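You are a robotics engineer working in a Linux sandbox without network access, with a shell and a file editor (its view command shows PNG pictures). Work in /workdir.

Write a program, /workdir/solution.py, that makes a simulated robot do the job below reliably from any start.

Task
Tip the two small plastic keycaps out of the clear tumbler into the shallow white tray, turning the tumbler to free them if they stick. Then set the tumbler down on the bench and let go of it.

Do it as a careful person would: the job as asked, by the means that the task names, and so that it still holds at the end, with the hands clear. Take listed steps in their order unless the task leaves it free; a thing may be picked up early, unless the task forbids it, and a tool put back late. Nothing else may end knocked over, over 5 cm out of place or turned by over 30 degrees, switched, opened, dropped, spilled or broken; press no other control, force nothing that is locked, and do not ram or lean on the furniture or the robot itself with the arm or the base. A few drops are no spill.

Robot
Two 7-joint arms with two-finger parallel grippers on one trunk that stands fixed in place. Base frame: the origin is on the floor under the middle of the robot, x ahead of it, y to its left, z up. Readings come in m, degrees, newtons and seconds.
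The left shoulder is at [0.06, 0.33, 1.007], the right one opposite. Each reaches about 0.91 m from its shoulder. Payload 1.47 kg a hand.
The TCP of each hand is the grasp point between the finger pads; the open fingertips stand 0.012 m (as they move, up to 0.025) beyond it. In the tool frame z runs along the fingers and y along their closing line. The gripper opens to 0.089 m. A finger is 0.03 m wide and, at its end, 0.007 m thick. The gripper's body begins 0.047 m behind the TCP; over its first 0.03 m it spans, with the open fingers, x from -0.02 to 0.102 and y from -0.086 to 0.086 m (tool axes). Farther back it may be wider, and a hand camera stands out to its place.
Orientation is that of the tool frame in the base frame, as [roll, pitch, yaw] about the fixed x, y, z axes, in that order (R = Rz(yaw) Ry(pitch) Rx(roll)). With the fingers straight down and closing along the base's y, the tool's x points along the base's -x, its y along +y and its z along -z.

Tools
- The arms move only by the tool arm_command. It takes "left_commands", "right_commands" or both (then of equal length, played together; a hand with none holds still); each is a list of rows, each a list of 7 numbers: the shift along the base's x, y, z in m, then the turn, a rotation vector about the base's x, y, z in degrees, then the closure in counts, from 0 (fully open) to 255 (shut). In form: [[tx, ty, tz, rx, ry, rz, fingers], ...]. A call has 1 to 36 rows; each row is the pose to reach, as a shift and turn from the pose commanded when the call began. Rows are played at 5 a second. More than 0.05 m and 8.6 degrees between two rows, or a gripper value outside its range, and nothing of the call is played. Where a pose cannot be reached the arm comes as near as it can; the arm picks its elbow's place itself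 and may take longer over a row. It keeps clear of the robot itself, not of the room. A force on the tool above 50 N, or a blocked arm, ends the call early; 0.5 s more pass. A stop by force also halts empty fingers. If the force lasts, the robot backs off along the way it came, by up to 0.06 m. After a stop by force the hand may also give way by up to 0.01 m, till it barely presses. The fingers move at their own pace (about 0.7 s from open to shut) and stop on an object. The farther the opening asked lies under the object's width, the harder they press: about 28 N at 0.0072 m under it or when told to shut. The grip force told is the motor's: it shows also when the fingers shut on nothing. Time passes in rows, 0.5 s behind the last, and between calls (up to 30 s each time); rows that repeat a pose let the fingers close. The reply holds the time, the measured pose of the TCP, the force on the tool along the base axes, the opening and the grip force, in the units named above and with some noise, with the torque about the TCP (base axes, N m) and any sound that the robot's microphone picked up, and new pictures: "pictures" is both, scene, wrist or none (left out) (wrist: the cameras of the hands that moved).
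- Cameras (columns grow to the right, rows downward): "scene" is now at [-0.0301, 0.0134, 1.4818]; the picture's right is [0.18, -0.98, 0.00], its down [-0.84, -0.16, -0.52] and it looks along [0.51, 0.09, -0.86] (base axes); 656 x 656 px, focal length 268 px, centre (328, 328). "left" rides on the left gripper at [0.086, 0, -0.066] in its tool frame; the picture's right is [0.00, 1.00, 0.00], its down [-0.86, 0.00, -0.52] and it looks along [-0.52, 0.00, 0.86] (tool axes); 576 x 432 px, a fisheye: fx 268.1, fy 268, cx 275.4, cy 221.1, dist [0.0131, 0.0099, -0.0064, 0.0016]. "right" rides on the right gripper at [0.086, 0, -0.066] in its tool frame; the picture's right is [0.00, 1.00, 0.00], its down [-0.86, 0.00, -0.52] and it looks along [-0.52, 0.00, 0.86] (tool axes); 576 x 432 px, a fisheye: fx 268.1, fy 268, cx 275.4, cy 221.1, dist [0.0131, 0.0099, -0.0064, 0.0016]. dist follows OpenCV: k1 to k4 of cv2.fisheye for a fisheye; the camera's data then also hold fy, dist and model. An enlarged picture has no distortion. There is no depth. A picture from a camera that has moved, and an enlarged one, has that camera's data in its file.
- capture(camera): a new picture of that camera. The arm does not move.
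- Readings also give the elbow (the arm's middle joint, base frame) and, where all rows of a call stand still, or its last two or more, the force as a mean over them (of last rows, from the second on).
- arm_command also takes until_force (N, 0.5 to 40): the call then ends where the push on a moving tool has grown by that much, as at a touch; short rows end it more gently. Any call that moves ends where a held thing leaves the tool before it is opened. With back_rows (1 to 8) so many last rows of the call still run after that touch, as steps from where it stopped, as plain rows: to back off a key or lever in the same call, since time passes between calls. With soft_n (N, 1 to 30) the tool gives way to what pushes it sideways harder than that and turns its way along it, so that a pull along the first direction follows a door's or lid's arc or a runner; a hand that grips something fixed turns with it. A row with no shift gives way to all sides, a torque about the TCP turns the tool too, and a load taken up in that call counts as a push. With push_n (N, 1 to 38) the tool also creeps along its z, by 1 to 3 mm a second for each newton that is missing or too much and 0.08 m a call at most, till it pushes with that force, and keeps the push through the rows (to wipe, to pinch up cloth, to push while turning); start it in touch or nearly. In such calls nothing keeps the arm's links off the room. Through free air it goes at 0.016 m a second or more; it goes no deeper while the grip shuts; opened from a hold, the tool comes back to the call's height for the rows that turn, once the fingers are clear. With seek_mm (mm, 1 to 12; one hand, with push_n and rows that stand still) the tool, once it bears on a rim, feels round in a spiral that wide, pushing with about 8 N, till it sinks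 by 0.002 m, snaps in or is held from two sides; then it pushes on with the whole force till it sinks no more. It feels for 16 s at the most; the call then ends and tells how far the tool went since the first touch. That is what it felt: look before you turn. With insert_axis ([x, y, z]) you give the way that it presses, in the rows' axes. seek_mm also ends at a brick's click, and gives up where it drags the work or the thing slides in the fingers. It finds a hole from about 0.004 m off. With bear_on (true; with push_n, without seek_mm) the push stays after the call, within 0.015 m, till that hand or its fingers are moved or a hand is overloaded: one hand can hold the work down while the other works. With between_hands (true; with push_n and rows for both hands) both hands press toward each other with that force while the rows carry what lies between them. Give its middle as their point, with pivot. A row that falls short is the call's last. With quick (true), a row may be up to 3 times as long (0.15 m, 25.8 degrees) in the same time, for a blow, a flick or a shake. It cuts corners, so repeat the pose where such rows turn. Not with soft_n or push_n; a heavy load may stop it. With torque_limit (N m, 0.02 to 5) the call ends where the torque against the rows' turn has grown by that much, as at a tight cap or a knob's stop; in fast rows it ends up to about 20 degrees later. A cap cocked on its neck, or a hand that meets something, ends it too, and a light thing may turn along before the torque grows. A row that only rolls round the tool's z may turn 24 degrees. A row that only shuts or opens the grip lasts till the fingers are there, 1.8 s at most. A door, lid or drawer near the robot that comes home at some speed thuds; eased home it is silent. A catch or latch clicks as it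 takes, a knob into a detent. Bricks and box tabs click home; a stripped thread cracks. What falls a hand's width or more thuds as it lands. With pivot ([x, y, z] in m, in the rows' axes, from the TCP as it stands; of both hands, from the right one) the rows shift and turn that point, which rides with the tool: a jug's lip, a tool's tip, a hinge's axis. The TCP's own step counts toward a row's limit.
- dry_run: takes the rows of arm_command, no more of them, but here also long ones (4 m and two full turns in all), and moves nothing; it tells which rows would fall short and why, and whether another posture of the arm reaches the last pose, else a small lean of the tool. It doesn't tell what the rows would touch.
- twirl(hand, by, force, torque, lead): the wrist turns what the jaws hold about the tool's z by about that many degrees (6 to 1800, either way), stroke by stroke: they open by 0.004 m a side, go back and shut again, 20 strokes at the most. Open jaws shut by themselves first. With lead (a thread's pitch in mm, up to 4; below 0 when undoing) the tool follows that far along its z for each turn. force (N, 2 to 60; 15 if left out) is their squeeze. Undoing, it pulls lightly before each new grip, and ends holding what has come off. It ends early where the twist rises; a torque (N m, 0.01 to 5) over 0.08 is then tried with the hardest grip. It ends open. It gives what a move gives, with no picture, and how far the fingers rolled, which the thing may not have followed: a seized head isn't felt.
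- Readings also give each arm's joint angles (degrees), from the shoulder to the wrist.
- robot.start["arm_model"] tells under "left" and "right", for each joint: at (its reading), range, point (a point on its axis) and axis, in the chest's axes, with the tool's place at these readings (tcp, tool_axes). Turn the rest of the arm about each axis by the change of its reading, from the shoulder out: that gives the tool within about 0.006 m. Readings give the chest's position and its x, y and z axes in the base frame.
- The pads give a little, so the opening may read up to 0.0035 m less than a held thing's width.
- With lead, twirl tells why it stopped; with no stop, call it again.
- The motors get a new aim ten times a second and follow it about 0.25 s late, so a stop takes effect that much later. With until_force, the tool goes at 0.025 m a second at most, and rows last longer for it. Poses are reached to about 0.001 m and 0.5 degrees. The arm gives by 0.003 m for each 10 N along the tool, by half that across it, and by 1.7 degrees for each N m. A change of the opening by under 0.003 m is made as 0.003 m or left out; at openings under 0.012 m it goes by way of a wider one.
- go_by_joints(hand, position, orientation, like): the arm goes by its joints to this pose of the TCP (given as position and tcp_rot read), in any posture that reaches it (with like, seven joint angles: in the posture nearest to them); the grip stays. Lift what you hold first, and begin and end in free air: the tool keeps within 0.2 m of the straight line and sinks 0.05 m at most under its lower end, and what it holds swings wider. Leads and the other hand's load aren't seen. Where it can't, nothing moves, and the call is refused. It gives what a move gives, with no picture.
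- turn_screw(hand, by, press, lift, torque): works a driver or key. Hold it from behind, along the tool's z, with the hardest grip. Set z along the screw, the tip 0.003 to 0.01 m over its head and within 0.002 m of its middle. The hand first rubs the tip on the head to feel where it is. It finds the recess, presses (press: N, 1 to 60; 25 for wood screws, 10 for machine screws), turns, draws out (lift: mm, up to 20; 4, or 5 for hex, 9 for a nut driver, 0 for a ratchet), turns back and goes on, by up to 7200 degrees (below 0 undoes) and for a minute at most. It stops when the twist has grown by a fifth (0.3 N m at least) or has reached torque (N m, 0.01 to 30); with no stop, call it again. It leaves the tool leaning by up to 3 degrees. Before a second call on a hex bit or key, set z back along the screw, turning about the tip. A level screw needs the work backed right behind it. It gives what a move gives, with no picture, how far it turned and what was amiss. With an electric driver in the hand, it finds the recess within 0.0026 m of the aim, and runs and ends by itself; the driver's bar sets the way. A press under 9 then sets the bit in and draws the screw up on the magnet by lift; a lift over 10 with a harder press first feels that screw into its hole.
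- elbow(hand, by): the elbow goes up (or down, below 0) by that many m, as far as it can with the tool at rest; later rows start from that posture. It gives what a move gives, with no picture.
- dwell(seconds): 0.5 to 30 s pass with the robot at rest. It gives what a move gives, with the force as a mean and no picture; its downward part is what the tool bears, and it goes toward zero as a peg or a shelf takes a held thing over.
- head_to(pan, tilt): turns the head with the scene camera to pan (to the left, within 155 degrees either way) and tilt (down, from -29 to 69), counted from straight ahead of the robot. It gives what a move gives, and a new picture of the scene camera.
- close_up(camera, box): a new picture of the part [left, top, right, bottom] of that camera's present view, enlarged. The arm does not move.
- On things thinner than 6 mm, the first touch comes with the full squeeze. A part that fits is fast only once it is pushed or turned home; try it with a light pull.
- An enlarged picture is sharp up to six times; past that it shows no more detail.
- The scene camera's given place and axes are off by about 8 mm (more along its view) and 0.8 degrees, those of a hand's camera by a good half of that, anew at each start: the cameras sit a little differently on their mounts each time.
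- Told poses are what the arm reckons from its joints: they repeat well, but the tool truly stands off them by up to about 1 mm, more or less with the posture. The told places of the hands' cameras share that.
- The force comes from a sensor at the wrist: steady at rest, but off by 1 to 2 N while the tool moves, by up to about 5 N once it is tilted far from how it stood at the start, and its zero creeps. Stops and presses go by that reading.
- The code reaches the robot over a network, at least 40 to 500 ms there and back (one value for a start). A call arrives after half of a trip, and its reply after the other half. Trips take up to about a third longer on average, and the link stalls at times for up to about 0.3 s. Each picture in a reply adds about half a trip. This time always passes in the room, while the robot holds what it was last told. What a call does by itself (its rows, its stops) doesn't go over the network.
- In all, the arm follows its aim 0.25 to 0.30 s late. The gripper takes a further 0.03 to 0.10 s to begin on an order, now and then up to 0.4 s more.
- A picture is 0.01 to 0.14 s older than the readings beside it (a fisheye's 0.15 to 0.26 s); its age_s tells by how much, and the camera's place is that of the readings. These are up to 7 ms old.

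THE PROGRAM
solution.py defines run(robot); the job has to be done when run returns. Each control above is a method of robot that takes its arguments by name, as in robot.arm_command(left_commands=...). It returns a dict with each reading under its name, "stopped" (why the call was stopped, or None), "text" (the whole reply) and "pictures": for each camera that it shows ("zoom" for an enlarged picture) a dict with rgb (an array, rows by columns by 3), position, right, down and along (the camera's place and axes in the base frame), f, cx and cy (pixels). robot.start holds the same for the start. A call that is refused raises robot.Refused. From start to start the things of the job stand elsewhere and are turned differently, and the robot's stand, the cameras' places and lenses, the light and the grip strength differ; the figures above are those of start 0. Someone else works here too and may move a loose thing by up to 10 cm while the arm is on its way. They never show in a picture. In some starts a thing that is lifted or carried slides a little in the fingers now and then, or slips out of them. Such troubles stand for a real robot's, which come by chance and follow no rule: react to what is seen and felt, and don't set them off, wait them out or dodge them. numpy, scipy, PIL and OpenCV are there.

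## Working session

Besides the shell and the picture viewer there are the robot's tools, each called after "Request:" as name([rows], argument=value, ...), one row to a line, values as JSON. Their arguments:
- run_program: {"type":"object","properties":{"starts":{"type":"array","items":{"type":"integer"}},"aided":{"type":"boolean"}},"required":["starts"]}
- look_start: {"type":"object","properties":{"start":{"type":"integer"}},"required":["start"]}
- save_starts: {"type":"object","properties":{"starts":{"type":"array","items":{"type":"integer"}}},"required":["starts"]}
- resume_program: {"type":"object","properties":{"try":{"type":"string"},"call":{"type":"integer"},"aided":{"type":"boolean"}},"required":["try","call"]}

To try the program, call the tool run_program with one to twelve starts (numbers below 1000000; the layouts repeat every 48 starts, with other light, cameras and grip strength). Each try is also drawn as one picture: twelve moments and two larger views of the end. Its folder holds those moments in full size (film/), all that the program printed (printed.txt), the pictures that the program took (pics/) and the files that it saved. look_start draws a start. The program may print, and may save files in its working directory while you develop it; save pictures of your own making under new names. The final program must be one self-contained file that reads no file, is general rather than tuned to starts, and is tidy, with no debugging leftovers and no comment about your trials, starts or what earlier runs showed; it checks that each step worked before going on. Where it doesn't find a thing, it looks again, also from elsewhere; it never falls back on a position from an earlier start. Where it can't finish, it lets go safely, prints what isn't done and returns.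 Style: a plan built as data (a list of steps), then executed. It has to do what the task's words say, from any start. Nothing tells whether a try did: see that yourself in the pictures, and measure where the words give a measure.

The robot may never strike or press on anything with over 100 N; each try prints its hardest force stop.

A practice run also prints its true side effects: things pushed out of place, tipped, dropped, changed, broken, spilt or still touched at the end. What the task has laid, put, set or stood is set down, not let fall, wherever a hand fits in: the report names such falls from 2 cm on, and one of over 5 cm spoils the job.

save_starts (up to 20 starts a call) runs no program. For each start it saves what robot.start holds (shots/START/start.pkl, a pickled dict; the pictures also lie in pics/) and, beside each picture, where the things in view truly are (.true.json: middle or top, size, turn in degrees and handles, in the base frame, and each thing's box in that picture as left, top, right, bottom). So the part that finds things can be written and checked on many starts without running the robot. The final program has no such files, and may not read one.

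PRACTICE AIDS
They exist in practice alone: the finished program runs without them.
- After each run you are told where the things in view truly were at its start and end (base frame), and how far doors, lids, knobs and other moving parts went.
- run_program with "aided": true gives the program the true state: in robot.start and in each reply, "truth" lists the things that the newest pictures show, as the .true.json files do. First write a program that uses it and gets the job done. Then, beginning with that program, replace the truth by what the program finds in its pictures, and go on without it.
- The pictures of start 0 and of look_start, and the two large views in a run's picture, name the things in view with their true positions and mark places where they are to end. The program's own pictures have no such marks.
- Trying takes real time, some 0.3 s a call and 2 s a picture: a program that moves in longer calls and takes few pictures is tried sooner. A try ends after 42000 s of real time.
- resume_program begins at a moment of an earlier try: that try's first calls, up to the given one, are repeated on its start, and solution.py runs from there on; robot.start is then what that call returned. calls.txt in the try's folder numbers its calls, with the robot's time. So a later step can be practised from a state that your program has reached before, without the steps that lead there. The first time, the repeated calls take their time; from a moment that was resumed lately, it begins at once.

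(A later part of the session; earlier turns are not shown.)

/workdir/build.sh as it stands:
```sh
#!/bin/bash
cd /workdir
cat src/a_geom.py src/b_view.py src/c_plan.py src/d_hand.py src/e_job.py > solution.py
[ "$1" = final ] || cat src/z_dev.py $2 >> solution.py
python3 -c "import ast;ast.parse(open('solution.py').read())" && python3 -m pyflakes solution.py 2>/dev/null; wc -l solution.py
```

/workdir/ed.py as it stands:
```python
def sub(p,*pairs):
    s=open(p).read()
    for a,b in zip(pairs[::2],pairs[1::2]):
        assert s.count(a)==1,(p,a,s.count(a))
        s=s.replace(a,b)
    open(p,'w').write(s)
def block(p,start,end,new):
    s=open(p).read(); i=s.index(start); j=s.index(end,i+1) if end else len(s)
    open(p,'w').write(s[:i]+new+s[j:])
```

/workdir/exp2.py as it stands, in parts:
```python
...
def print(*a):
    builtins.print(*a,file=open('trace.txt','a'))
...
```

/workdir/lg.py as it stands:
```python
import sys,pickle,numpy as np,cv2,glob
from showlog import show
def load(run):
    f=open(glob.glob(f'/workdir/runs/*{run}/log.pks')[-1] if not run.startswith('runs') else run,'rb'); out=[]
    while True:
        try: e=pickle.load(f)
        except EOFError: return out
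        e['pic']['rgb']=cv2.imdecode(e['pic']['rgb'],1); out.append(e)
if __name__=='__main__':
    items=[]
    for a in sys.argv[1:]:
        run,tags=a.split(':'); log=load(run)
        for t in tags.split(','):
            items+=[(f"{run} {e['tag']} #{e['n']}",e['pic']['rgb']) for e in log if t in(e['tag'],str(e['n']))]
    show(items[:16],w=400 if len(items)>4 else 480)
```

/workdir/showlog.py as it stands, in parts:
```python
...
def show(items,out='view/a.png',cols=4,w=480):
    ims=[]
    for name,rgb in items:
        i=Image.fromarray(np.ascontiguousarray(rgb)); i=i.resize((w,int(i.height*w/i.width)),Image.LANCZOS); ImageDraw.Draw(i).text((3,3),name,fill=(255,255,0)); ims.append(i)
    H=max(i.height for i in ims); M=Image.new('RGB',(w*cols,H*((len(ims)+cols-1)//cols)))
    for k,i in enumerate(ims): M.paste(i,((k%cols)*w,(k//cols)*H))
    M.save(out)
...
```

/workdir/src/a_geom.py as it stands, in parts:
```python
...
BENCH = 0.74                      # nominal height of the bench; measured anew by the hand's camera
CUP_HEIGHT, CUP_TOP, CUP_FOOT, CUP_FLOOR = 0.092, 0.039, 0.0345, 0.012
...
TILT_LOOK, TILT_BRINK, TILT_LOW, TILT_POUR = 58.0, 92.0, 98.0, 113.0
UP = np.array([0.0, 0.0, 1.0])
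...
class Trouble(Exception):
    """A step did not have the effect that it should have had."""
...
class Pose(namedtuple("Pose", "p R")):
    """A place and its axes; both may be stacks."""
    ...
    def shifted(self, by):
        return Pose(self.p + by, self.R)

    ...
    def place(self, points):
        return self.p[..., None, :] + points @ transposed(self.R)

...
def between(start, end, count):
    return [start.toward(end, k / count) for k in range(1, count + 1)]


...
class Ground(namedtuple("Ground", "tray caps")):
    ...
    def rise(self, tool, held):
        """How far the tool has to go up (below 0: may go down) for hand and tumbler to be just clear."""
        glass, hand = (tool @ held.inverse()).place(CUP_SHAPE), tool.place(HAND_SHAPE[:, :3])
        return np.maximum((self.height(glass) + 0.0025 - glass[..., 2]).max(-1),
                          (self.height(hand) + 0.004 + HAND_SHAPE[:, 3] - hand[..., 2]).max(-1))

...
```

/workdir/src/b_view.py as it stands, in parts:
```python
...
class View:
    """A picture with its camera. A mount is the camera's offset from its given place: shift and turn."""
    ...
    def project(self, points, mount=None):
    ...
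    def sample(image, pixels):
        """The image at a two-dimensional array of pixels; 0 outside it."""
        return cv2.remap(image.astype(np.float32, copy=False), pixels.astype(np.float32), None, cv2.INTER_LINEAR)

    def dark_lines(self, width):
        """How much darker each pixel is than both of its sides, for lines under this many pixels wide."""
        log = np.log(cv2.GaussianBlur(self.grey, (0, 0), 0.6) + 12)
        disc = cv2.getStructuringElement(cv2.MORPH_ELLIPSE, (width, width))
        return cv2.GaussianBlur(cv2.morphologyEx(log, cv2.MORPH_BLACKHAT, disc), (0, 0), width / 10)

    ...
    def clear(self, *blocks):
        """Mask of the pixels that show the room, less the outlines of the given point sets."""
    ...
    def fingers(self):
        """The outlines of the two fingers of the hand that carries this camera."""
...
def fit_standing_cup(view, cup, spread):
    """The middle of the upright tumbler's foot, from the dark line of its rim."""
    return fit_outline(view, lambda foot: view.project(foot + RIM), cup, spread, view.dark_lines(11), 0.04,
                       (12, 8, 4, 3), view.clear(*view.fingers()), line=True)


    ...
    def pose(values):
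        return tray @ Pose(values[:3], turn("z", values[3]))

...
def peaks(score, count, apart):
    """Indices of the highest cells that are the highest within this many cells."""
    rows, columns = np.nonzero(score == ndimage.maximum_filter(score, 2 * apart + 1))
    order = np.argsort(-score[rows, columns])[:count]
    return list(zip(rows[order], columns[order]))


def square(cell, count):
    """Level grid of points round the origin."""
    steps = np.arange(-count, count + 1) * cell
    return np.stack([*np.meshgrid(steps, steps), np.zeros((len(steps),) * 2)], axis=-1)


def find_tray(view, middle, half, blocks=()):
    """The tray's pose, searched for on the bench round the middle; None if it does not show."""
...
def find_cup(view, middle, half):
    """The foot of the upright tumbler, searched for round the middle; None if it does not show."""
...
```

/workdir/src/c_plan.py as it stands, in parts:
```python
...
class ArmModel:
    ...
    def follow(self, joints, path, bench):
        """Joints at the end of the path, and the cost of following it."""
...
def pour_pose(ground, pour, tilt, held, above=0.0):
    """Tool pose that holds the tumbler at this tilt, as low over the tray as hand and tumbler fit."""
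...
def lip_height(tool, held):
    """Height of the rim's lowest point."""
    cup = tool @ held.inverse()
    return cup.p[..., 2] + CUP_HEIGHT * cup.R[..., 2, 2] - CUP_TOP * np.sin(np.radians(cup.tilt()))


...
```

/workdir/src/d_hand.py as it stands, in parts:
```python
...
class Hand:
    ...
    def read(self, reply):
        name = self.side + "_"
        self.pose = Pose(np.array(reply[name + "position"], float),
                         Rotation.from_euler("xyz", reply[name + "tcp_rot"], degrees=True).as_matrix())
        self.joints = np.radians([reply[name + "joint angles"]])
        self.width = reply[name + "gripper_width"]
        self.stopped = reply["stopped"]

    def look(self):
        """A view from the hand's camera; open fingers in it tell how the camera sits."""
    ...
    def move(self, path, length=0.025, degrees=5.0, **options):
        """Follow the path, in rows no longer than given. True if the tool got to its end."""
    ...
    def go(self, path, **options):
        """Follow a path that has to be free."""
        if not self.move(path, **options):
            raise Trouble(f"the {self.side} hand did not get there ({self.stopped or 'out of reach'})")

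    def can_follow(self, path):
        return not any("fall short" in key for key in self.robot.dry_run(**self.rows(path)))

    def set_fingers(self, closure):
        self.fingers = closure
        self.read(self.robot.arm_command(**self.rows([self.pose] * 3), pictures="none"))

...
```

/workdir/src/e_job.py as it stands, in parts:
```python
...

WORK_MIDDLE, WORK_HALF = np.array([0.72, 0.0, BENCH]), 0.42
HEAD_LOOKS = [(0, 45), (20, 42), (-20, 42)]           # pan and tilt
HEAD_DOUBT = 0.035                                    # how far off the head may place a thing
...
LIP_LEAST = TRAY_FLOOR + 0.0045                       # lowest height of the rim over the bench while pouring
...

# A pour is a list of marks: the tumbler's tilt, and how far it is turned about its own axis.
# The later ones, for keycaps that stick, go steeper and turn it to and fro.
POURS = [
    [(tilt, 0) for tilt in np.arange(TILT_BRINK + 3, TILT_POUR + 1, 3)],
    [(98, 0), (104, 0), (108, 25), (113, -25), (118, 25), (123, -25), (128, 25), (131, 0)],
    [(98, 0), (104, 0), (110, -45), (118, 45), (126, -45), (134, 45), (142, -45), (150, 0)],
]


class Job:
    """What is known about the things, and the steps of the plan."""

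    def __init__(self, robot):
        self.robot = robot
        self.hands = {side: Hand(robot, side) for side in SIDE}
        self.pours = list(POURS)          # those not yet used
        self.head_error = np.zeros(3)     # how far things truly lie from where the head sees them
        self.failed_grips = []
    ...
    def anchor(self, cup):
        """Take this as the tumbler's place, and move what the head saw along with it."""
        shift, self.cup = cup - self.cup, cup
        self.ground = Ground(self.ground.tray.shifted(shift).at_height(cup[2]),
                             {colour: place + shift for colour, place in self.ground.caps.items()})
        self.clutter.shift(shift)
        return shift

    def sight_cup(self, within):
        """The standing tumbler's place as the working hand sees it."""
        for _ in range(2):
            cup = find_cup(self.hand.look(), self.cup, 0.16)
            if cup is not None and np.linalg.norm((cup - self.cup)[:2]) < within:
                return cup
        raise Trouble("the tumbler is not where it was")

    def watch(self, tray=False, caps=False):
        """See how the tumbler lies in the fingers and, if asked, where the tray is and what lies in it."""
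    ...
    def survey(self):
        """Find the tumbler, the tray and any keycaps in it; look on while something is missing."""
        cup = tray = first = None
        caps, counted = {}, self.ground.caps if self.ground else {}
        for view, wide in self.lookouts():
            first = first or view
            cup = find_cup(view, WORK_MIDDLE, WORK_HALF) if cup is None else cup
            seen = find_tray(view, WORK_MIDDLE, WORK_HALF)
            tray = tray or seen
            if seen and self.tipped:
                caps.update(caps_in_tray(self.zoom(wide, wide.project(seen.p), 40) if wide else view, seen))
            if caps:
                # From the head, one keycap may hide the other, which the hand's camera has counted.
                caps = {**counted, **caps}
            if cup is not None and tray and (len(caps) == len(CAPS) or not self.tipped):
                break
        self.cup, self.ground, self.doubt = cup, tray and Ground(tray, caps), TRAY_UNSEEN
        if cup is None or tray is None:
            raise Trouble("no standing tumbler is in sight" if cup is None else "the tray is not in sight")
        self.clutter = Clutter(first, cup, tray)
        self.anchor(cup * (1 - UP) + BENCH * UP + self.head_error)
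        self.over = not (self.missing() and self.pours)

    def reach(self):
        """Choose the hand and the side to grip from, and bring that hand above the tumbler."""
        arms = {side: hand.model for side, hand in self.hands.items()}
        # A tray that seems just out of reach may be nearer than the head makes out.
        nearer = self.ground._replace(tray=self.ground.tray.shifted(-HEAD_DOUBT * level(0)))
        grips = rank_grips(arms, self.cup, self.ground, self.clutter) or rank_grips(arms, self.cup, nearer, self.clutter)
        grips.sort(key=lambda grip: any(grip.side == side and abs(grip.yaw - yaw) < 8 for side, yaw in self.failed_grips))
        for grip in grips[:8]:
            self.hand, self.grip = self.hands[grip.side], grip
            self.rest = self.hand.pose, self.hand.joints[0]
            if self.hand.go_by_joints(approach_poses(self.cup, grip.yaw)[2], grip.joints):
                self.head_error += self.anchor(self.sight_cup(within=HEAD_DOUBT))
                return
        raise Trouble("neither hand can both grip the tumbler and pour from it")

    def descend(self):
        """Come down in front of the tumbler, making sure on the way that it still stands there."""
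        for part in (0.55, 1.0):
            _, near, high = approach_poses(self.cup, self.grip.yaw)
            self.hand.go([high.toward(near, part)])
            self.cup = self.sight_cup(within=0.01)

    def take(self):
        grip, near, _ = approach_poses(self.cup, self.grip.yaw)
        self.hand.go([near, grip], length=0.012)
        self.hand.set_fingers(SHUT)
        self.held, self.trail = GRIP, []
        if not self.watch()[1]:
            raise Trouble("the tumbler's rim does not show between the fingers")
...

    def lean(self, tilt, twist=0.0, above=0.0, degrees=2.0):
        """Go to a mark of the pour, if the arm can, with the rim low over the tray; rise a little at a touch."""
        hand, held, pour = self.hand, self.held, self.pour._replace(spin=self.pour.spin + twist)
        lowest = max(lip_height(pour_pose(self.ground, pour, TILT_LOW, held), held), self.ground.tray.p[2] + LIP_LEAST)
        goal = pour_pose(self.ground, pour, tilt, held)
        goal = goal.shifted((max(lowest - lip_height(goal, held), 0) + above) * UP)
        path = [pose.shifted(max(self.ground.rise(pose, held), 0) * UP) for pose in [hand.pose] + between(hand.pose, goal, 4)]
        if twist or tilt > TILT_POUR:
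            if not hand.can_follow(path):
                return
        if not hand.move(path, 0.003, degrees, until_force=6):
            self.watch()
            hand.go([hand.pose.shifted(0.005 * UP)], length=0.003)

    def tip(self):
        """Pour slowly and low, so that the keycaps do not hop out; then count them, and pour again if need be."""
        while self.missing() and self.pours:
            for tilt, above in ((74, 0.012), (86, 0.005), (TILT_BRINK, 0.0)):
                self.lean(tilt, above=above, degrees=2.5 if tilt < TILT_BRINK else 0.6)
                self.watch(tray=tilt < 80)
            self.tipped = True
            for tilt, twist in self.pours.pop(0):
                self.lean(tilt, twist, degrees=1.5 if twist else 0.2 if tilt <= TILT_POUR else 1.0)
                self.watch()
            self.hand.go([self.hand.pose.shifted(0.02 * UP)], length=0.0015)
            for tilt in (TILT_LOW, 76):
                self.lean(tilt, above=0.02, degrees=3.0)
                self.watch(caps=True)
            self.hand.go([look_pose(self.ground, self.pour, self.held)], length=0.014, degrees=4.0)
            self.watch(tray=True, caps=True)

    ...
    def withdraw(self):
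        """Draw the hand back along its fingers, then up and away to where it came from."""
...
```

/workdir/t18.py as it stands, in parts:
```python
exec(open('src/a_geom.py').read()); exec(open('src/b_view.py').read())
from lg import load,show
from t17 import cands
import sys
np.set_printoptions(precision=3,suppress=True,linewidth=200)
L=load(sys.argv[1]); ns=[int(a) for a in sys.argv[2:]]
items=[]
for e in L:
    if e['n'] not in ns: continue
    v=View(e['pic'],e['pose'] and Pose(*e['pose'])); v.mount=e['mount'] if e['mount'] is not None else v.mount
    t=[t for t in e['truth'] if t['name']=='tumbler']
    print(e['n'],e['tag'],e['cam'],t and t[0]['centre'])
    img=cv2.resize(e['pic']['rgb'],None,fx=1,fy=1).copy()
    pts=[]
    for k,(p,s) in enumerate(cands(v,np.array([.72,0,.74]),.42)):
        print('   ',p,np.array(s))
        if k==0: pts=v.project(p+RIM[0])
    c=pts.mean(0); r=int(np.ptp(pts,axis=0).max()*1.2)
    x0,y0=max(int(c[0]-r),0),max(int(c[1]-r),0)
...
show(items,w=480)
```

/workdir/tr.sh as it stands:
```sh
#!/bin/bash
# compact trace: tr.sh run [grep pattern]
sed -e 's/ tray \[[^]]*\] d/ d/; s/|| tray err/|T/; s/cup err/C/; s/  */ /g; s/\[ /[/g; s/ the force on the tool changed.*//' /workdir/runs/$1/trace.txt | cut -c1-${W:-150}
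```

View /workdir/view/a.png

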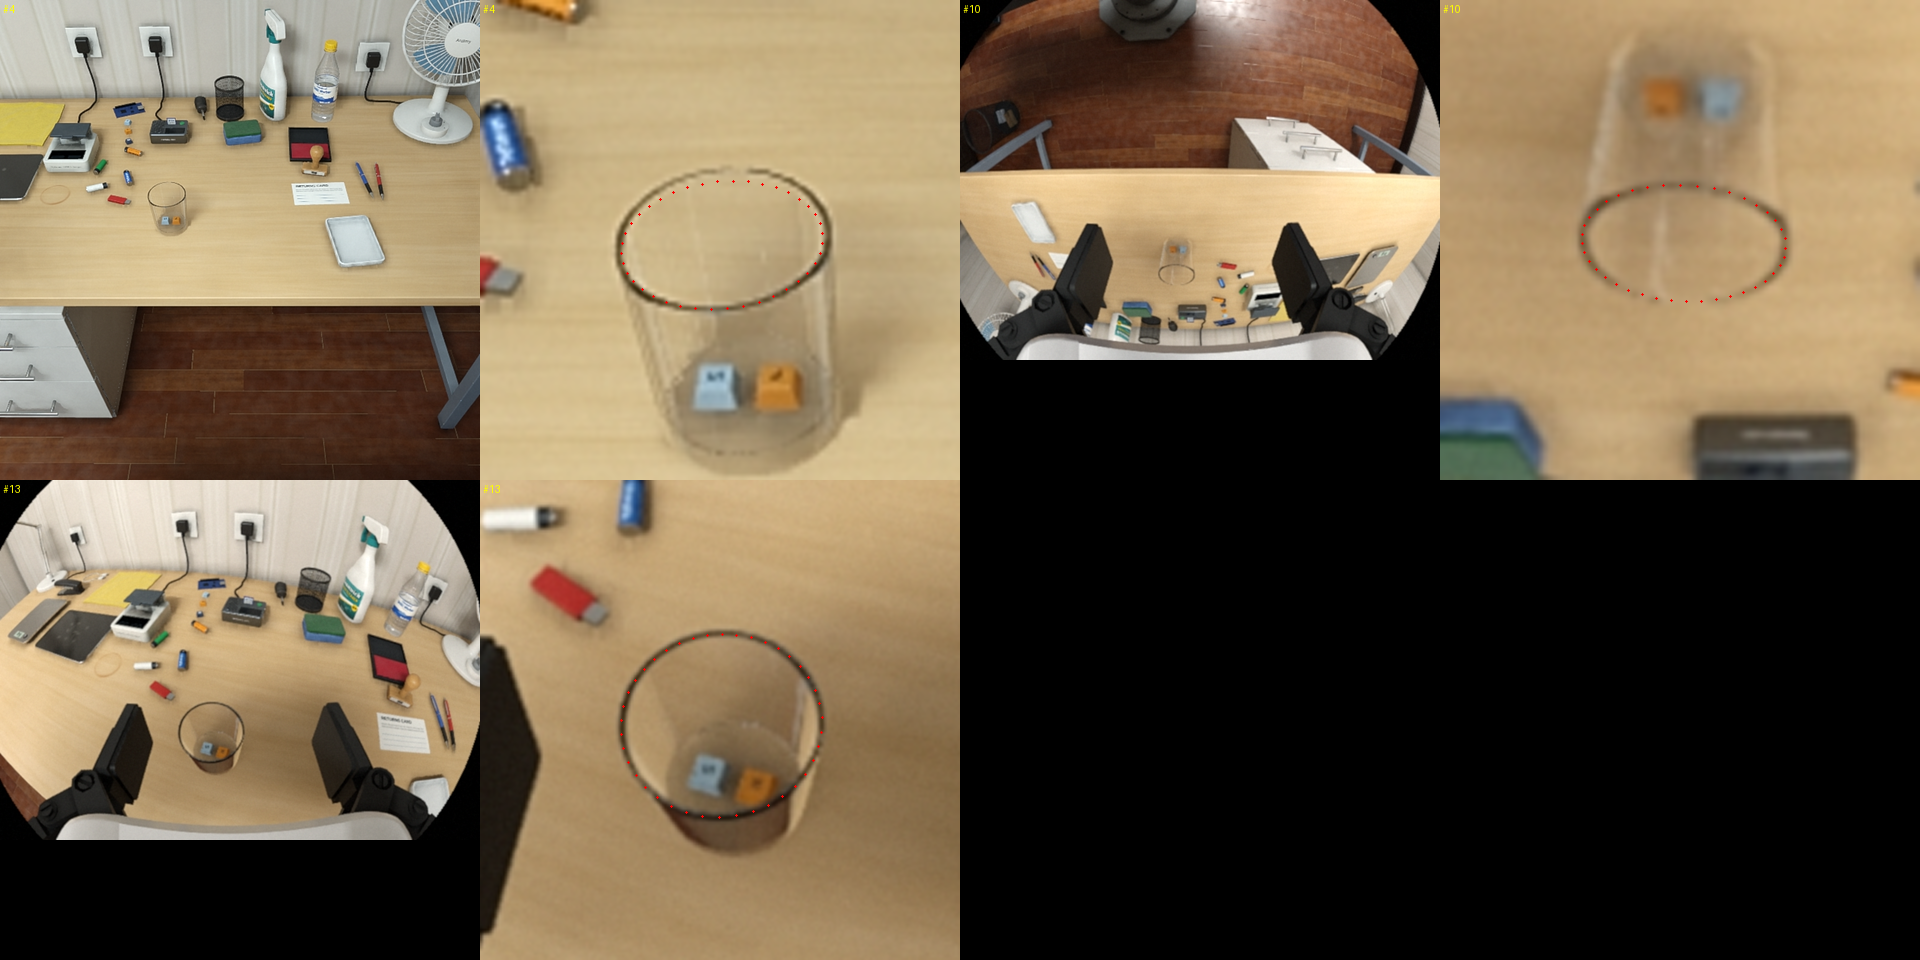

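```bash
cd /workdir && python3 - <<'E'
from ed import *
block('src/b_view.py','def find_cup(','CAP_GRID =','''def find_cup(view, middle, half):
    """The foot of the upright tumbler, searched for round the middle; None if it does not show."""
    cell, scales = 0.0015, np.array([0.955, 1.0, 1.045])
    places = middle + CUP_HEIGHT * UP + square(cell, round(half / cell))
    lines = view.sample(np.minimum(view.dark_lines(11), 0.15) * view.clear(*view.fingers()), view.project(places))
    radius, scores = np.linalg.norm(square(cell, 36), axis=-1), []
    for scale in scales:
        off = np.abs(radius - scale * CUP_TOP)
        ring, beside = np.exp(-(off / 0.002) ** 2), np.exp(-((off - 0.007) / 0.003) ** 2)
        scores.append(cv2.filter2D(lines, -1, ring / ring.sum() - beside / beside.sum(), borderType=cv2.BORDER_CONSTANT))
    best, scale = np.max(scores, axis=0), scales[np.argmax(scores, axis=0)]
    for index in peaks(best, 4, 12):
        ray = (places[index] - view.camera.p) / scale[index]
        doubt = max(0.03 * np.linalg.norm(ray), 0.01)
        fit = fit_standing_cup(view, view.camera.p + ray - CUP_HEIGHT * UP, [doubt] * 3)
        grey = view.sample(view.grey, view.project(fit.values + CUP_HEIGHT * UP + square(cell, 36)))
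        see_through = np.median(grey[radius < CUP_TOP - 0.006]) > 0.72 * np.median(grey[radius > CUP_TOP + 0.006])
        if best[index] > 0.048 and fit.support > 0.7 and fit.seen > 0.5 and see_through \\
                and abs(fit.values[2] - middle[2]) < 2.5 * doubt:
            return fit.values
    return None


''')
E
cat ed.py
cat > t20.py <<'E'
exec(open('src/a_geom.py').read()); exec(open('src/b_view.py').read())
import pickle,sys
from multiprocessing import Pool
np.set_printoptions(precision=3,suppress=True,linewidth=200)
V=pickle.load(open('views.pkl','rb'))
M=np.array([.72,0,.74])
def one(a):
    i,seed=a; e=V[i]; cv2.setNumThreads(1)
    v=View(e['pic'],e['pose'] and Pose(*e['pose'])); v.mount=e['mount'] if e['mount'] is not None else v.mount
    t=[t for t in e['truth'] if t['name']=='tumbler']; c=np.array(t[0]['centre'])-.046*UP if t and t[0]['tilt']<5 else None
    tr=[t for t in e['truth'] if 'tray' in t['name']]; tp=np.array(tr[0]['centre'])-.007*UP if tr else None
    kind='head' if e['cam']=='zoom' else 'lookout' if e['tag'] in('survey','check') else 'hand'
    if seed:
        r=np.random.default_rng(seed*1000+i)
        v.camera=v.camera@Pose(r.normal(0,[.006,.006,.012]),Rotation.from_rotvec(r.normal(0,.012,3)).as_matrix())
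    p=find_cup(v,*((c,.16) if kind=='hand' and c is not None else (M,.42)))
    q=None
    if kind!='hand':
        q=find_tray(v,M if p is None else M*(1-UP)+p*UP,.42); q=q and q.p
    return kind,seed>0,e['run'],e['n'],c,p,tp,q
if __name__=='__main__':
    jobs=[(i,0) for i in range(len(V))]+[(i,s) for i,e in enumerate(V) if e['cam']=='zoom' and e['tag']=='survey' for s in range(1,int(sys.argv[1])+1)]
    R=Pool().map(one,jobs)
    for key in sorted({r[:2] for r in R}):
        rr=[r for r in R if r[:2]==key]; print(key,len(rr))
        for nm,a,b in(('cup',4,5),('tray',6,7)):
            if nm=='tray' and key[0]=='hand': continue
            E=np.array([r[b]-r[a] for r in rr if r[a] is not None and r[b] is not None])*1e3
            print('  ',nm,'n',len(E),'mean',E.mean(0),'sd',E.std(0),'max',abs(E).max(0))
            print('     missed',[(r[2][4:],r[3]) for r in rr if r[a] is not None and r[b] is None][:12])
            print('     false',[(r[2][4:],r[3],r[b]) for r in rr if r[b] is not None and (r[a] is None or np.linalg.norm((r[b]-r[a])[:2])>.07)][:12])
E
nproc; python3 t17.py x >/dev/null; time python3 t20.py 4
```

```text
def sub(p,*pairs):
    s=open(p).read()
    for a,b in zip(pairs[::2],pairs[1::2]):
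        assert s.count(a)==1,(p,a,s.count(a))
        s=s.replace(a,b)
    open(p,'w').write(s)
def block(p,start,end,new):
    s=open(p).read(); i=s.index(start); j=s.index(end,i+1) if end else len(s)
    open(p,'w').write(s[:i]+new+s[j:])
2
('hand', False) 138
   cup n 138 mean [-0.625  0.26   0.286] sd [2.275 2.519 2.997] max [10.332  9.81  12.045]
     missed []
     false []
('head', False) 92
   cup n 89 mean [-5.437 -0.439  6.181] sd [ 6.43  10.151 10.47 ] max [20.142 24.847 45.093]
     missed [('start18', 119)]
     false []
   tray n 91 mean [-1.152  1.072  4.652] sd [ 6.745 10.063 10.063] max [13.845 19.157 42.947]
     missed [('start146', 6)]
     false []
('head', True) 196
   cup n 185 mean [-4.677 -2.034  5.709] sd [12.147 17.267 20.101] max [34.277 49.579 57.235]
     missed [('start18', 119), ('start18', 119), ('start18', 119)]
     false []
   tray n 192 mean [-0.863 -0.206  4.192] sd [12.902 17.741 18.485] max [34.16  49.868 58.424]
     missed [('start146', 6), ('start146', 6), ('start146', 6), ('start146', 6)]
     false []
('lookout', False) 9
   cup n 6 mean [-5.278  0.664 -0.01 ] sd [3.384 3.275 2.389] max [11.721  5.477  4.446]
     missed [('start11', 89)]
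     false []
   tray n 9 mean [103.038  46.132   1.148] sd [156.897  79.861   3.648] max [446.08  200.97    7.275]
     missed []
     false [('start11', 86, array([1.115, 0.102, 0.747])), ('start11', 89, array([ 1.092, -0.076,  0.737])), ('start149', 62, array([1.114, 0.159, 0.743]))]
real	1m19.247s
user	2m28.100s
sys	0m4.195s
```

```bash
cd /workdir && ls -d runs/*start18 runs/*start11 && python3 t18.py $(basename $(ls -d runs/*start18|tail -1)) 119; python3 - <<'E'
import sys; sys.argv=['x']
from lg import *
import glob
items=[]
for run,ns in(('start18',[119]),('start11',[86,89]),('012_start149',[62])):
    for f in glob.glob(f'runs/*{run}/log.pks'):
        items+=[(f"{f[5:-8]} {e['tag']} #{e['n']}",e['pic']['rgb']) for e in load(f) if e['n'] in ns and e['tag'] in('check','survey')]
show(items,w=560)
E
```

```text
runs/006_start11
runs/007_start11
runs/008_start18
119 survey zoom [0.698, 0.169, 0.786]
    [0.702 0.178 0.74 ] [0.05  1.    0.492 1.124 0.   ]
    [ 1.104 -0.194  0.743] [0.037 0.833 1.    1.491 0.003]
    [ 0.857 -0.128  0.741] [0.029 0.533 1.    1.083 0.001]
    [ 1.019 -0.053  0.738] [ 0.027  0.667  1.     1.098 -0.002]
```

View /workdir/view/a.png

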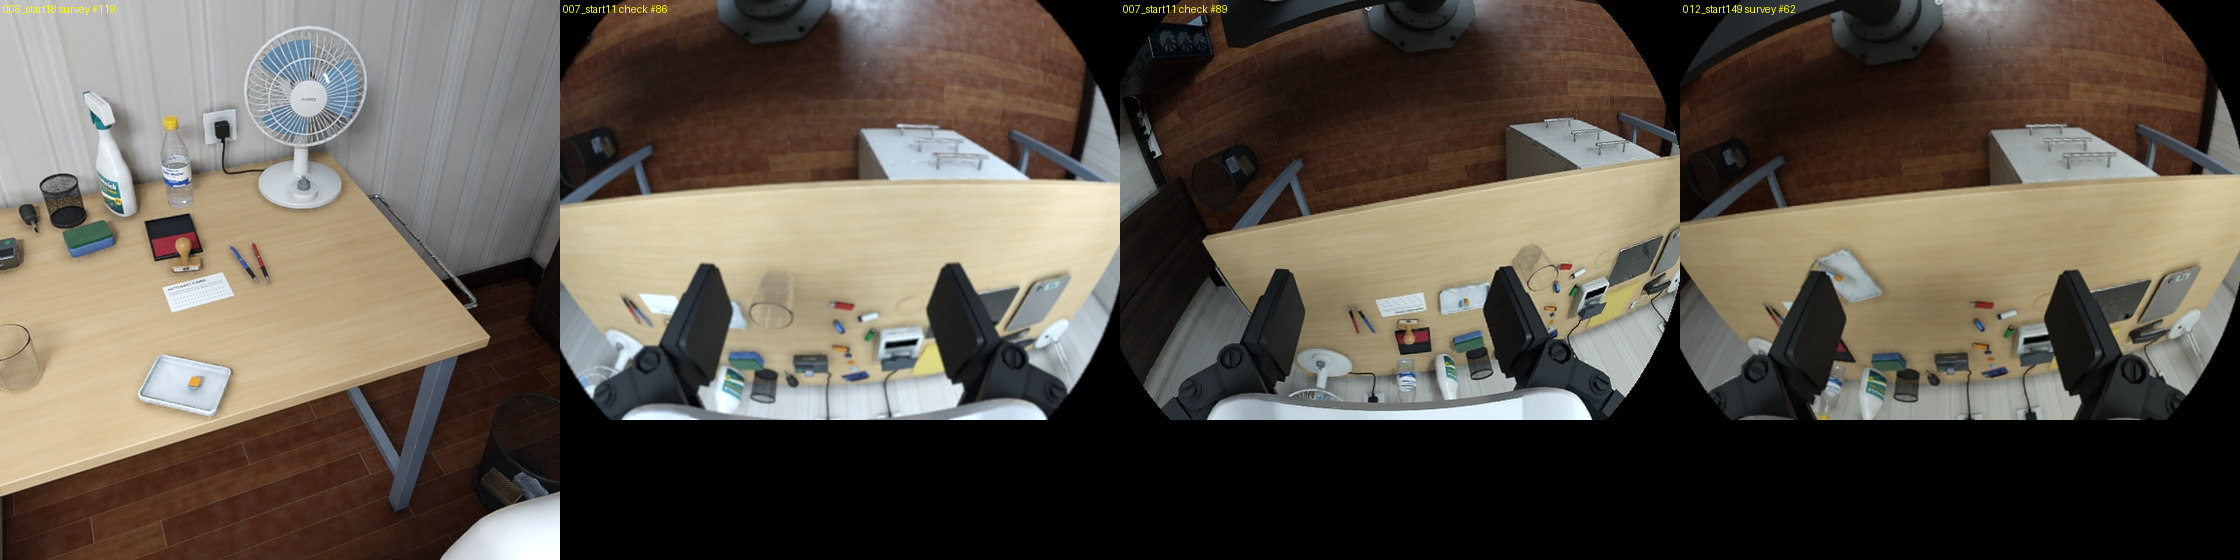

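```bash
cd /workdir && python3 - <<'E'
from ed import *
sub('src/e_job.py','np.array([0.72, 0.0, BENCH]), 0.42','np.array([0.62, 0.0, BENCH]), 0.42',
'''            cup = find_cup(view, WORK_MIDDLE, WORK_HALF) if cup is None else cup
            seen = find_tray(view, WORK_MIDDLE, WORK_HALF)
            tray = tray or seen
''','''            foot = find_cup(view, WORK_MIDDLE, WORK_HALF)
            seen = find_tray(view, WORK_MIDDLE if foot is None else np.r_[WORK_MIDDLE[:2], foot[2]], WORK_HALF)
            cup, tray = foot if cup is None else cup, tray or seen
''',
'''    def sight_cup(self, within):
        """The standing tumbler's place as the working hand sees it."""
        for _ in range(2):
            cup = find_cup(self.hand.look(), self.cup, 0.16)
            if cup is not None and np.linalg.norm((cup - self.cup)[:2]) < within:
                return cup
        raise Trouble("the tumbler is not where it was")
''','''    def sight_cup(self):
        """The standing tumbler's place as the working hand sees it, and how far that is from the expected one."""
        for _ in range(2):
            cup = find_cup(self.hand.look(), self.cup, 0.18)
            if cup is not None:
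                return cup, np.linalg.norm((cup - self.cup)[:2])
        raise Trouble("the hand's camera does not show the tumbler")
''',
'''    def reach(self):
        """Choose the hand''','''    def hover(self):
        """Choose the hand''',
'''                self.head_error += self.anchor(self.sight_cup(within=HEAD_DOUBT))
                return
        raise Trouble("neither hand can both grip the tumbler and pour from it")
''','''                return
        raise Trouble("neither hand can both grip the tumbler and pour from it")

    def reach(self):
        """Look at the tumbler from above; choose the grip anew if it stands well away from the expected place."""
        for _ in range(3):
            self.hover()
            cup, off = self.sight_cup()
            if off < HEAD_DOUBT:
                self.head_error += self.anchor(cup)
                return
            self.cup = cup
            self.withdraw()
        raise Trouble("the tumbler does not stay in its place")
''',
'''            self.cup = self.sight_cup(within=0.01)
''','''            self.cup, off = self.sight_cup()
            if off > 0.01:
                raise Trouble("the tumbler is not where it was")
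''')
E
W=135 ./tr.sh 012_start151 | sed -n '14,75p' | sed 's/|T [^C]*C/C/'
```

```text
 #22 w0.0753 F[-0.4 -0.1 -2.6] slip 0/0 tilt 0 lip 126 d16 C [-0.2 -0.3 0.3] tilt 0 caps [[-3, -79, 55], [-18, -61, 55]
 #24 w0.0753 F[-0.6 -0.4 -2.6] slip 0/0 tilt 0 lip 126 d16 C [-0.3 -0.3 0.2] tilt 0 caps [[33, -79, 55], [19, -60, 55]]
 #26 w0.0753 F[-0.4 -0.3 -2.7] slip 0/0 tilt 15 lip 122 d3 C [-0.6 -0.1 0.8] tilt 15 caps [[35, -81, 66], [19, -65, 6
 pour [13.3 18. 0. ] 300.0 -45.0
 #29 w0.0753 F[-0.3 -0.2 -2.8] slip 2/1 tilt 28 lip 113 d2 C [1.1 0.8 -0.5] tilt 28 caps [[28, -78, 67], [14, -70, 60
 #31 w0.0753 F[-0.4 -0.3 -2.8] slip 2/1 tilt 43 lip 98 d1 C [0.8 1.6 -0.5] tilt 43 caps [[30, -81, 70], [15, -78, 61]]
 #33 w0.0753 F[-0.6 -0.3 -2.6] slip 2/1 tilt 58 lip 79 d0 C [0.7 1.2 -0.7] tilt 58 caps [[33, -74, 60], [15, -88, 61]
carry ok #33 t=48 cpu 1.5 
 #35 w0.0753 F[-0.1 -0.4 -2.6] slip 2/1 tilt 74 lip 34 d0 C [0.7 1. -1. ] tilt 74 caps [[34, -77, 35], [16, -91, 36]]
 #37 w0.0753 F[0.1 -0.1 -2.7] slip 2/1 tilt 86 lip 19 d0 C [0.3 0.6 -1. ] tilt 86 caps [[33, -76, 35], [16, -90, 37]]
 #39 w0.0753 F[-0.2 -0.5 -2.5] slip 2/1 tilt 92 lip 10 d0 C [0.9 0.4 -1.1] tilt 92 caps [[33, -75, 34], [15, -88, 36]
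 #41 w0.0753 F[-0.4 -0.4 -2.7] slip 2/1 tilt 94 lip 9 d0 C [0.6 -0. -1.1] tilt 94 caps [[13, -61, 30], [14, -80, 33]]
 #44 w0.0753 F[-0.3 -0.3 -2.6] slip 2/0 tilt 99 lip 26 d0 C [0.2 1.7 -1.9] tilt 98 caps [[8, -56, 50], [13, -72, 54]]
 #46 w0.0753 F[-0.2 -0.3 -2.7] slip 2/0 tilt 76 lip 40 d0 C [-0.1 2.1 -1.7] tilt 75 caps [[12, -62, 45], [17, -78, 43
 #48 w0.0748 F[-0.3 -0.5 -2.7] slip 4/2 tilt 56 lip 79 d0 C [0.3 1.9 -1.2] tilt 56 caps [[19, -70, 60], [22, -83, 55]
 #50 w0.0748 F[-0.2 -0.4 -2.7] slip 4/2 tilt 74 lip 34 d0 C [0.4 1.5 -2.6] tilt 74 caps [[17, -72, 35], [21, -86, 35]
 #52 w0.0748 F[-0.2 -0.4 -2.7] slip 4/2 tilt 86 lip 19 d0 C [0.5 1.2 -2.2] tilt 85 caps [[17, -72, 32], [21, -86, 35]
 #54 w0.0748 F[-0.2 -0.4 -2.8] slip 4/2 tilt 92 lip 10 d0 C [0.2 0.8 -2.4] tilt 91 caps [[16, -71, 30], [20, -84, 34]
 #56 w0.0748 F[-0.2 -0.4 -2.7] slip 4/2 tilt 94 lip 9 d0 C [0.3 0.7 -2.6] tilt 93 caps [[13, -65, 30], [18, -81, 33]]
 #59 w0.0748 F[-0.3 -0.4 -2.6] slip 4/2 tilt 98 lip 28 d0 C [-0.1 1.2 -1.9] tilt 97 caps [[12, -64, 54], [17, -79, 57
 #61 w0.0748 F[-0.2 -0.1 -2.7] slip 4/3 tilt 76 lip 39 d0 C [0.4 1.6 -1.6] tilt 76 caps [[16, -69, 42], [22, -84, 40]
 #63 w0.0748 F[-0.1 -0.3 -3. ] slip 4/3 tilt 58 lip 78 d0 C [0.5 2.4 -1.7] tilt 58 caps [[16, -71, 62], [20, -85, 58]
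 #65 w0.0748 F[0. -0.4 -2.8] slip 4/3 tilt 74 lip 34 d0 C [0.4 1.7 -1.6] tilt 73 caps [[18, -73, 34], [22, -88, 34]]
 #67 w0.0748 F[0. -0.4 -2.8] slip 4/3 tilt 86 lip 18 d0 C [0.4 0.8 -2.7] tilt 85 caps [[17, -72, 32], [21, -86, 35]]
 #69 w0.0748 F[-0.1 -0.3 -2.6] slip 4/3 tilt 92 lip 10 d0 C [0.3 1. -2.2] tilt 91 caps [[16, -71, 31], [20, -85, 35]]
 #71 w0.0748 F[-0.2 -0.4 -2.7] slip 4/3 tilt 98 lip 7 d0 C [-0.4 0.6 -2. ] tilt 97 caps [[13, -65, 33], [19, -80, 37]
 #73 w0.0745 F[-0.2 -0.4 -2.7] slip 6/5 tilt 102 lip 7 d0 C [0.5 1.3 -2.3] tilt 102 caps [[11, -61, 36], [15, -76, 41
 STOP 75 arm_command stopped in row 23 (left hand): the arm was blocked; the commanded pose is now the measured one
 #76 w0.0737 F[-0.5 -0.5 -2.8] slip 6/5 tilt 108 lip 35 d0 C [0.1 0.1 -0.7] tilt 107 caps [[-13, 36, 9], [-9, 17, 13]
 #78 w0.0737 F[-0.6 -0.5 -2.6] slip 6/5 tilt 108 lip 40 d0 C [-0.3 0.4 -1.6] tilt 107 caps [[-13, 36, 9], [-9, 17, 13
 dry left hand would fall short: row 5 (row 5: the arm is stretched; short by 0.007 m and 21.0 degrees; no clear posture reaches the la
 #80 w0.0737 F[-0.6 -0.5 -2.6] slip 6/5 tilt 108 lip 40 d0 C [-0.3 0.4 -1.6] tilt 107 caps [[-13, 36, 9], [-9, 17, 13
 STOP 82 arm_command stopped in row 1 (left hand): the arm was blocked; the commanded pose is now the measured one
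 #83 w0.0737 F[-0.7 -0.4 -2.8] slip 6/5 tilt 107 lip 39 d0 C [0. 0.9 -1.5] tilt 106 caps [[-13, 36, 9], [-9, 17, 13]]
 #85 w0.0737 F[-0.4 -0.5 -2.7] slip 6/5 tilt 107 lip 44 d0 C [0.3 0.7 -1.2] tilt 106 caps [[-13, 36, 9], [-9, 17, 13]
 dry left hand would fall short: row 4, 5 (row 4: the arm is stretched; short by 0.001 m and 3.0 degrees; no clear posture reaches the 
 #87 w0.0737 F[-0.4 -0.5 -2.7] slip 6/5 tilt 107 lip 44 d0 C [0.3 0.7 -1.2] tilt 106 caps [[-13, 36, 9], [-9, 17, 13]
 dry left hand would fall short: row 5 (row 5: joint 2 at its end (1 is at the shoulder); short by 0.003 m and 3.0 degrees; another pos
 #89 w0.0737 F[-0.4 -0.5 -2.7] slip 6/5 tilt 107 lip 44 d0 C [0.3 0.7 -1.2] tilt 106 caps [[-13, 36, 9], [-9, 17, 13]
 STOP 91 arm_command stopped in row 1 (left hand): the arm was blocked; the commanded pose is now the measured one
 #92 w0.0737 F[-0.7 -0.5 -2.7] slip 6/5 tilt 107 lip 46 d0 C [-0. 0.1 -1.6] tilt 107 caps [[-13, 36, 9], [-9, 17, 13]
 #94 w0.0737 F[-0.5 -0.6 -2.8] slip 6/5 tilt 107 lip 50 d0 C [-0.1 -0. -0.7] tilt 106 caps [[-13, 36, 9], [-9, 17, 13
 #97 w0.0737 F[-0.1 -0.4 -2.8] slip 6/5 tilt 98 lip 27 d0 b C [-0.5 0.8 -1.3] tilt 97 caps [[-13, 36, 9], [-9, 17, 13
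 #99 w0.0737 F[-0.2 -0.6 -2.7] slip 6/5 tilt 76 lip 40 d0 b C [0. 1. -0.6] tilt 75 caps [[-13, 36, 9], [-9, 17, 13]]
 #101 w0.0737 F[-0.2 -0.4 -3.1] slip 6/5 tilt 58 lip 78 d0 bo C [-0.6 0.8 -0.3] tilt 57 caps [[-13, 36, 9], [-9, 17, 
tip ok #101 t=158 cpu 4.3 
 #103 w0.0737 F[-0.5 -0.2 -2.6] slip 7/6 tilt 39 lip 101 d0 bo C [1.3 2. -1. ] tilt 39 caps [[-13, 36, 9], [-9, 17, 1
 #105 w0.0737 F[-0.2 -0.3 -2.9] slip 7/6 tilt 24 lip 116 d1 bo C [1.8 2. -0.8] tilt 24 caps [[-13, 36, 9]]
 #107 w0.0737 F[-0.2 -0.5 -2.7] slip 6/6 tilt 11 lip 124 d1 bo C [0. 0.9 0.3] tilt 12 caps []
 #109 w0.0737 F[-0.4 -0.4 -2.8] slip 6/6 tilt 6 lip 124 d2 bo C [0.7 0.7 0.6] tilt 6 caps []
 #111 w0.0737 F[-0.6 -0.4 -2.7] slip 5/4 tilt 4 lip 126 d3 bo C [0.5 -0.1 0.6] tilt 4 caps []
 #113 w0.0737 F[-0.3 -0.8 -2.8] slip 5/4 tilt 4 lip 126 d4 bo C [0.6 -0. -0.3] tilt 3 caps []
 #115 w0.0737 F[-0.3 -0.4 -2.9] slip 5/4 tilt 4 lip 125 d4 bo C [0.9 0.1 0.7] tilt 3 caps []
 #117 w0.0737 F[-0.3 -0.3 -2.9] slip 5/4 tilt 4 lip 126 d5 bo C [0.8 0.7 0.7] tilt 3 caps []
carry_back ok #117 t=176 cpu 1.1 
 #120 w0.0737 F[-0.2 -0.3 -2.8] slip 5/4 tilt 0 lip 103 d5 bo C [0.7 -0.1 0.8] tilt 0 caps []
 STOP 121 arm_command stopped in row 8 (left hand):
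set_down ok #121 t=182 cpu 0.2 
let_go ok #122 t=184 cpu 0.0 
withdraw ok #125 t=194 cpu 0.0 
check ok #128 t=196 cpu 0.6 cup [700.7 70.6 740.4] tray [849.2 53.4 740.4] 142 caps ['blue', 'orange'] C [0.7 -0.4 0.4
```

```bash
cd /workdir && python3 - <<'E'
from ed import *
block('src/e_job.py','# A pour is a list of marks','class Job:','''# A pour is a list of marks: the tumbler's tilt, and how far it is turned about its own axis.
# The later ones, for keycaps that stick, go steeper and turn it to and fro.
POURS = [
    [(tilt, 0) for tilt in np.arange(TILT_BRINK + 3, TILT_POUR + 1, 3)],
    [(98, 0), (104, 0), (108, 30), (113, 0), (118, 30), (123, 0), (128, 30), (131, 0)],
    [(98, 0), (104, 0), (110, 60), (118, 0), (126, 60), (134, 0), (142, 60), (150, 0)],
]


''')
block('src/e_job.py','    def lean(self','    def tip(self','''    def way_to_mark(self, tilt, twist, above):
        """The path to a mark of the pour, with the rim low over the tray. A twist takes the hand over the top."""
        ground, held = self.ground, self.held
        pour = self.pour._replace(spin=self.pour.spin - np.copysign(twist, self.pour.spin))
        lowest = max(lip_height(pour_pose(ground, pour, TILT_LOW, held), held), ground.tray.p[2] + LIP_LEAST)
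        goal = pour_pose(ground, pour, tilt, held)
        goal = goal.shifted((max(lowest - lip_height(goal, held), 0) + above) * UP)
        path = [self.hand.pose] + between(self.hand.pose, goal, 4)
        return [pose.shifted(max(ground.rise(pose, held), 0) * UP) for pose in path]

    def lean(self, tilt, twist=0.0, above=0.0, degrees=2.0):
        """Go to a mark of the pour, with as much of its twist as the arm can make; rise a little at a touch."""
        hand = self.hand
        for part in (1.0, 0.5, 0.0) if twist else (0.0,):
            path = self.way_to_mark(tilt, part * twist, above)
            planned = tilt <= TILT_POUR and not part
            if planned or (hand.is_easy(path, self.cup[2]) and hand.can_follow(path)):
                if not hand.move(path, 0.003, degrees, until_force=6):
                    self.watch()
                    hand.go([hand.pose.shifted(0.005 * UP)], length=0.003)
                return

''')
sub('src/d_hand.py','''    def set_fingers(''','''    def is_easy(self, path, bench):
        """Whether the arm stays off its limits and off the bench along the path."""
        return np.isfinite(self.model.follow(self.joints, path, bench)[1][0])

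    def set_fingers(''')
E
./build.sh dev src/z_fault.py
```

```text
1204 solution.py
```

Request:
run_program(starts=[146,192,194,195,199,200], aided=true)

```text
start 146: the program ran to its end; ended at 173 s after 124 calls; force stops 0; side effects: none; picture: runs/013_start146/film.png
truly, at the start (base frame, m): tumbler middle [0.75, 0.17, 0.786], turned 180.0 degrees; weighing tray middle [0.695, -0.224, 0.747], turned 7.0 degrees
truly, at the end (base frame, m): tumbler middle [0.713, 0.051, 0.786], turned 169.0 degrees; weighing tray middle [0.693, -0.224, 0.747], turned 7.0 degrees; spare keycap middle [0.705, -0.232, 0.751], turned -18.0 degrees; spare keycap middle [0.719, -0.234, 0.751], turned -41.0 degrees
truly, parts that move: small computer's power button slides from 0 (shut) to 2 (open) mm: -0 at the start, -0 to -0 on the way, -0 at the end; ink pad lid turns from 0 (shut) to 178 (open) degrees: 178 at the start, 178 to 178 on the way, 178 at the end
Could not carry it to the tray: the tumbler is not in the fingers.
Done: both keycaps lie in the tray and the tumbler stands on the bench.

start 192: the program ran to its end; ended at 151 s after 89 calls; force stops 0; side effects: none; picture: runs/013_start192/film.png
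truly, at the start (base frame, m): tumbler middle [0.7, 0.12, 0.786], turned 180.0 degrees; weighing tray middle [0.658, -0.042, 0.747], turned 164.0 degrees
truly, at the end (base frame, m): tumbler middle [0.699, 0.121, 0.786], turned 180.0 degrees; weighing tray middle [0.658, -0.042, 0.747], turned 164.0 degrees; spare keycap middle [0.657, -0.058, 0.751], turned -33.0 degrees; spare keycap middle [0.662, -0.037, 0.751], turned -42.0 degrees
truly, parts that move: charger lid turns from 0 (shut) to 110 (open) degrees: -0 at the start, -0 to -0 on the way, -0 at the end
Done: both keycaps lie in the tray and the tumbler stands on the bench.

start 194: the program ran to its end; ended at 184 s after 125 calls; force stops 0; side effects: none; picture: runs/013_start194/film.png
truly, at the start (base frame, m): tumbler middle [0.75, 0.17, 0.786], turned 180.0 degrees; weighing tray middle [0.695, -0.224, 0.747], turned 7.0 degrees
truly, at the end (base frame, m): tumbler middle [0.734, 0.045, 0.786], turned 173.0 degrees; weighing tray middle [0.694, -0.224, 0.747], turned 7.0 degrees; spare keycap middle [0.705, -0.244, 0.751], turned 65.0 degrees; spare keycap middle [0.716, -0.222, 0.751], turned 31.0 degrees
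truly, parts that move: charger lid turns from 0 (shut) to 110 (open) degrees: -0 at the start, -0 to -0 on the way, -0 at the end; ink pad lid turns from 0 (shut) to 178 (open) degrees: 178 at the start, 178 to 178 on the way, 178 at the end; small computer's power button slides from 0 (shut) to 2 (open) mm: -0 at the start, -0 to -0 on the way, -0 at the end
Could not carry it to the tray: the tumbler is not in the fingers.
Done: both keycaps lie in the tray and the tumbler stands on the bench.

start 195: the program ran to its end; ended at 178 s after 122 calls; force stops 0; side effects: none; picture: runs/013_start195/film.png
truly, at the start (base frame, m): tumbler middle [0.7, 0.07, 0.786], turned 180.0 degrees; weighing tray middle [0.662, -0.247, 0.747], turned -53.0 degrees
truly, at the end (base frame, m): tumbler middle [0.699, 0.07, 0.786], turned 180.0 degrees; weighing tray middle [0.662, -0.247, 0.747], turned -53.0 degrees; spare keycap middle [0.67, -0.261, 0.751], turned -72.0 degrees; spare keycap middle [0.655, -0.249, 0.751], turned -46.0 degrees
truly, parts that move: charger lid turns from 0 (shut) to 110 (open) degrees: -0 at the start, -0 to -0 on the way, -0 at the end; small computer's power button slides from 0 (shut) to 2 (open) mm: -0 at the start, -0 to -0 on the way, -0 at the end; ink pad lid turns from 0 (shut) to 178 (open) degrees: 178 at the start, 178 to 178 on the way, 178 at the end
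Done: both keycaps lie in the tray and the tumbler stands on the bench.

start 199: the program ran to its end; ended at 168 s after 122 calls; force stops 0; side effects: none; picture: runs/013_start199/film.png
truly, at the start (base frame, m): tumbler middle [0.7, 0.07, 0.786], turned 180.0 degrees; weighing tray middle [0.842, 0.05, 0.747], turned -39.0 degrees
truly, at the end (base frame, m): tumbler middle [0.698, 0.07, 0.786], turned -180.0 degrees; weighing tray middle [0.842, 0.05, 0.747], turned -39.0 degrees; spare keycap middle [0.848, 0.061, 0.749], turned 2.0 degrees
truly, parts that move: charger lid turns from 0 (shut) to 110 (open) degrees: -0 at the start, -0 to -0 on the way, -0 at the end; small computer's power button slides from 0 (shut) to 2 (open) mm: -0 at the start, -0 to -0 on the way, -0 at the end
Done: both keycaps lie in the tray and the tumbler stands on the bench.

start 200: the program ran to its end; ended at 208 s after 121 calls; force stops 0; side effects: none; picture: runs/013_start200/film.png
truly, at the start (base frame, m): tumbler middle [0.7, 0.17, 0.786], turned 180.0 degrees; weighing tray middle [0.581, -0.2, 0.747], turned -8.0 degrees
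truly, at the end (base frame, m): tumbler middle [0.7, 0.17, 0.786], turned 175.0 degrees; weighing tray middle [0.581, -0.2, 0.747], turned -8.0 degrees; spare keycap middle [0.574, -0.204, 0.751], turned -5.0 degrees; spare keycap middle [0.587, -0.197, 0.751], turned -37.0 degrees
truly, parts that move: charger lid turns from 0 (shut) to 110 (open) degrees: -0 at the start, -0 to -0 on the way, -0 at the end
Could not come down to it: the tumbler is not where it was.
Done: both keycaps lie in the tray and the tumbler stands on the bench.
```

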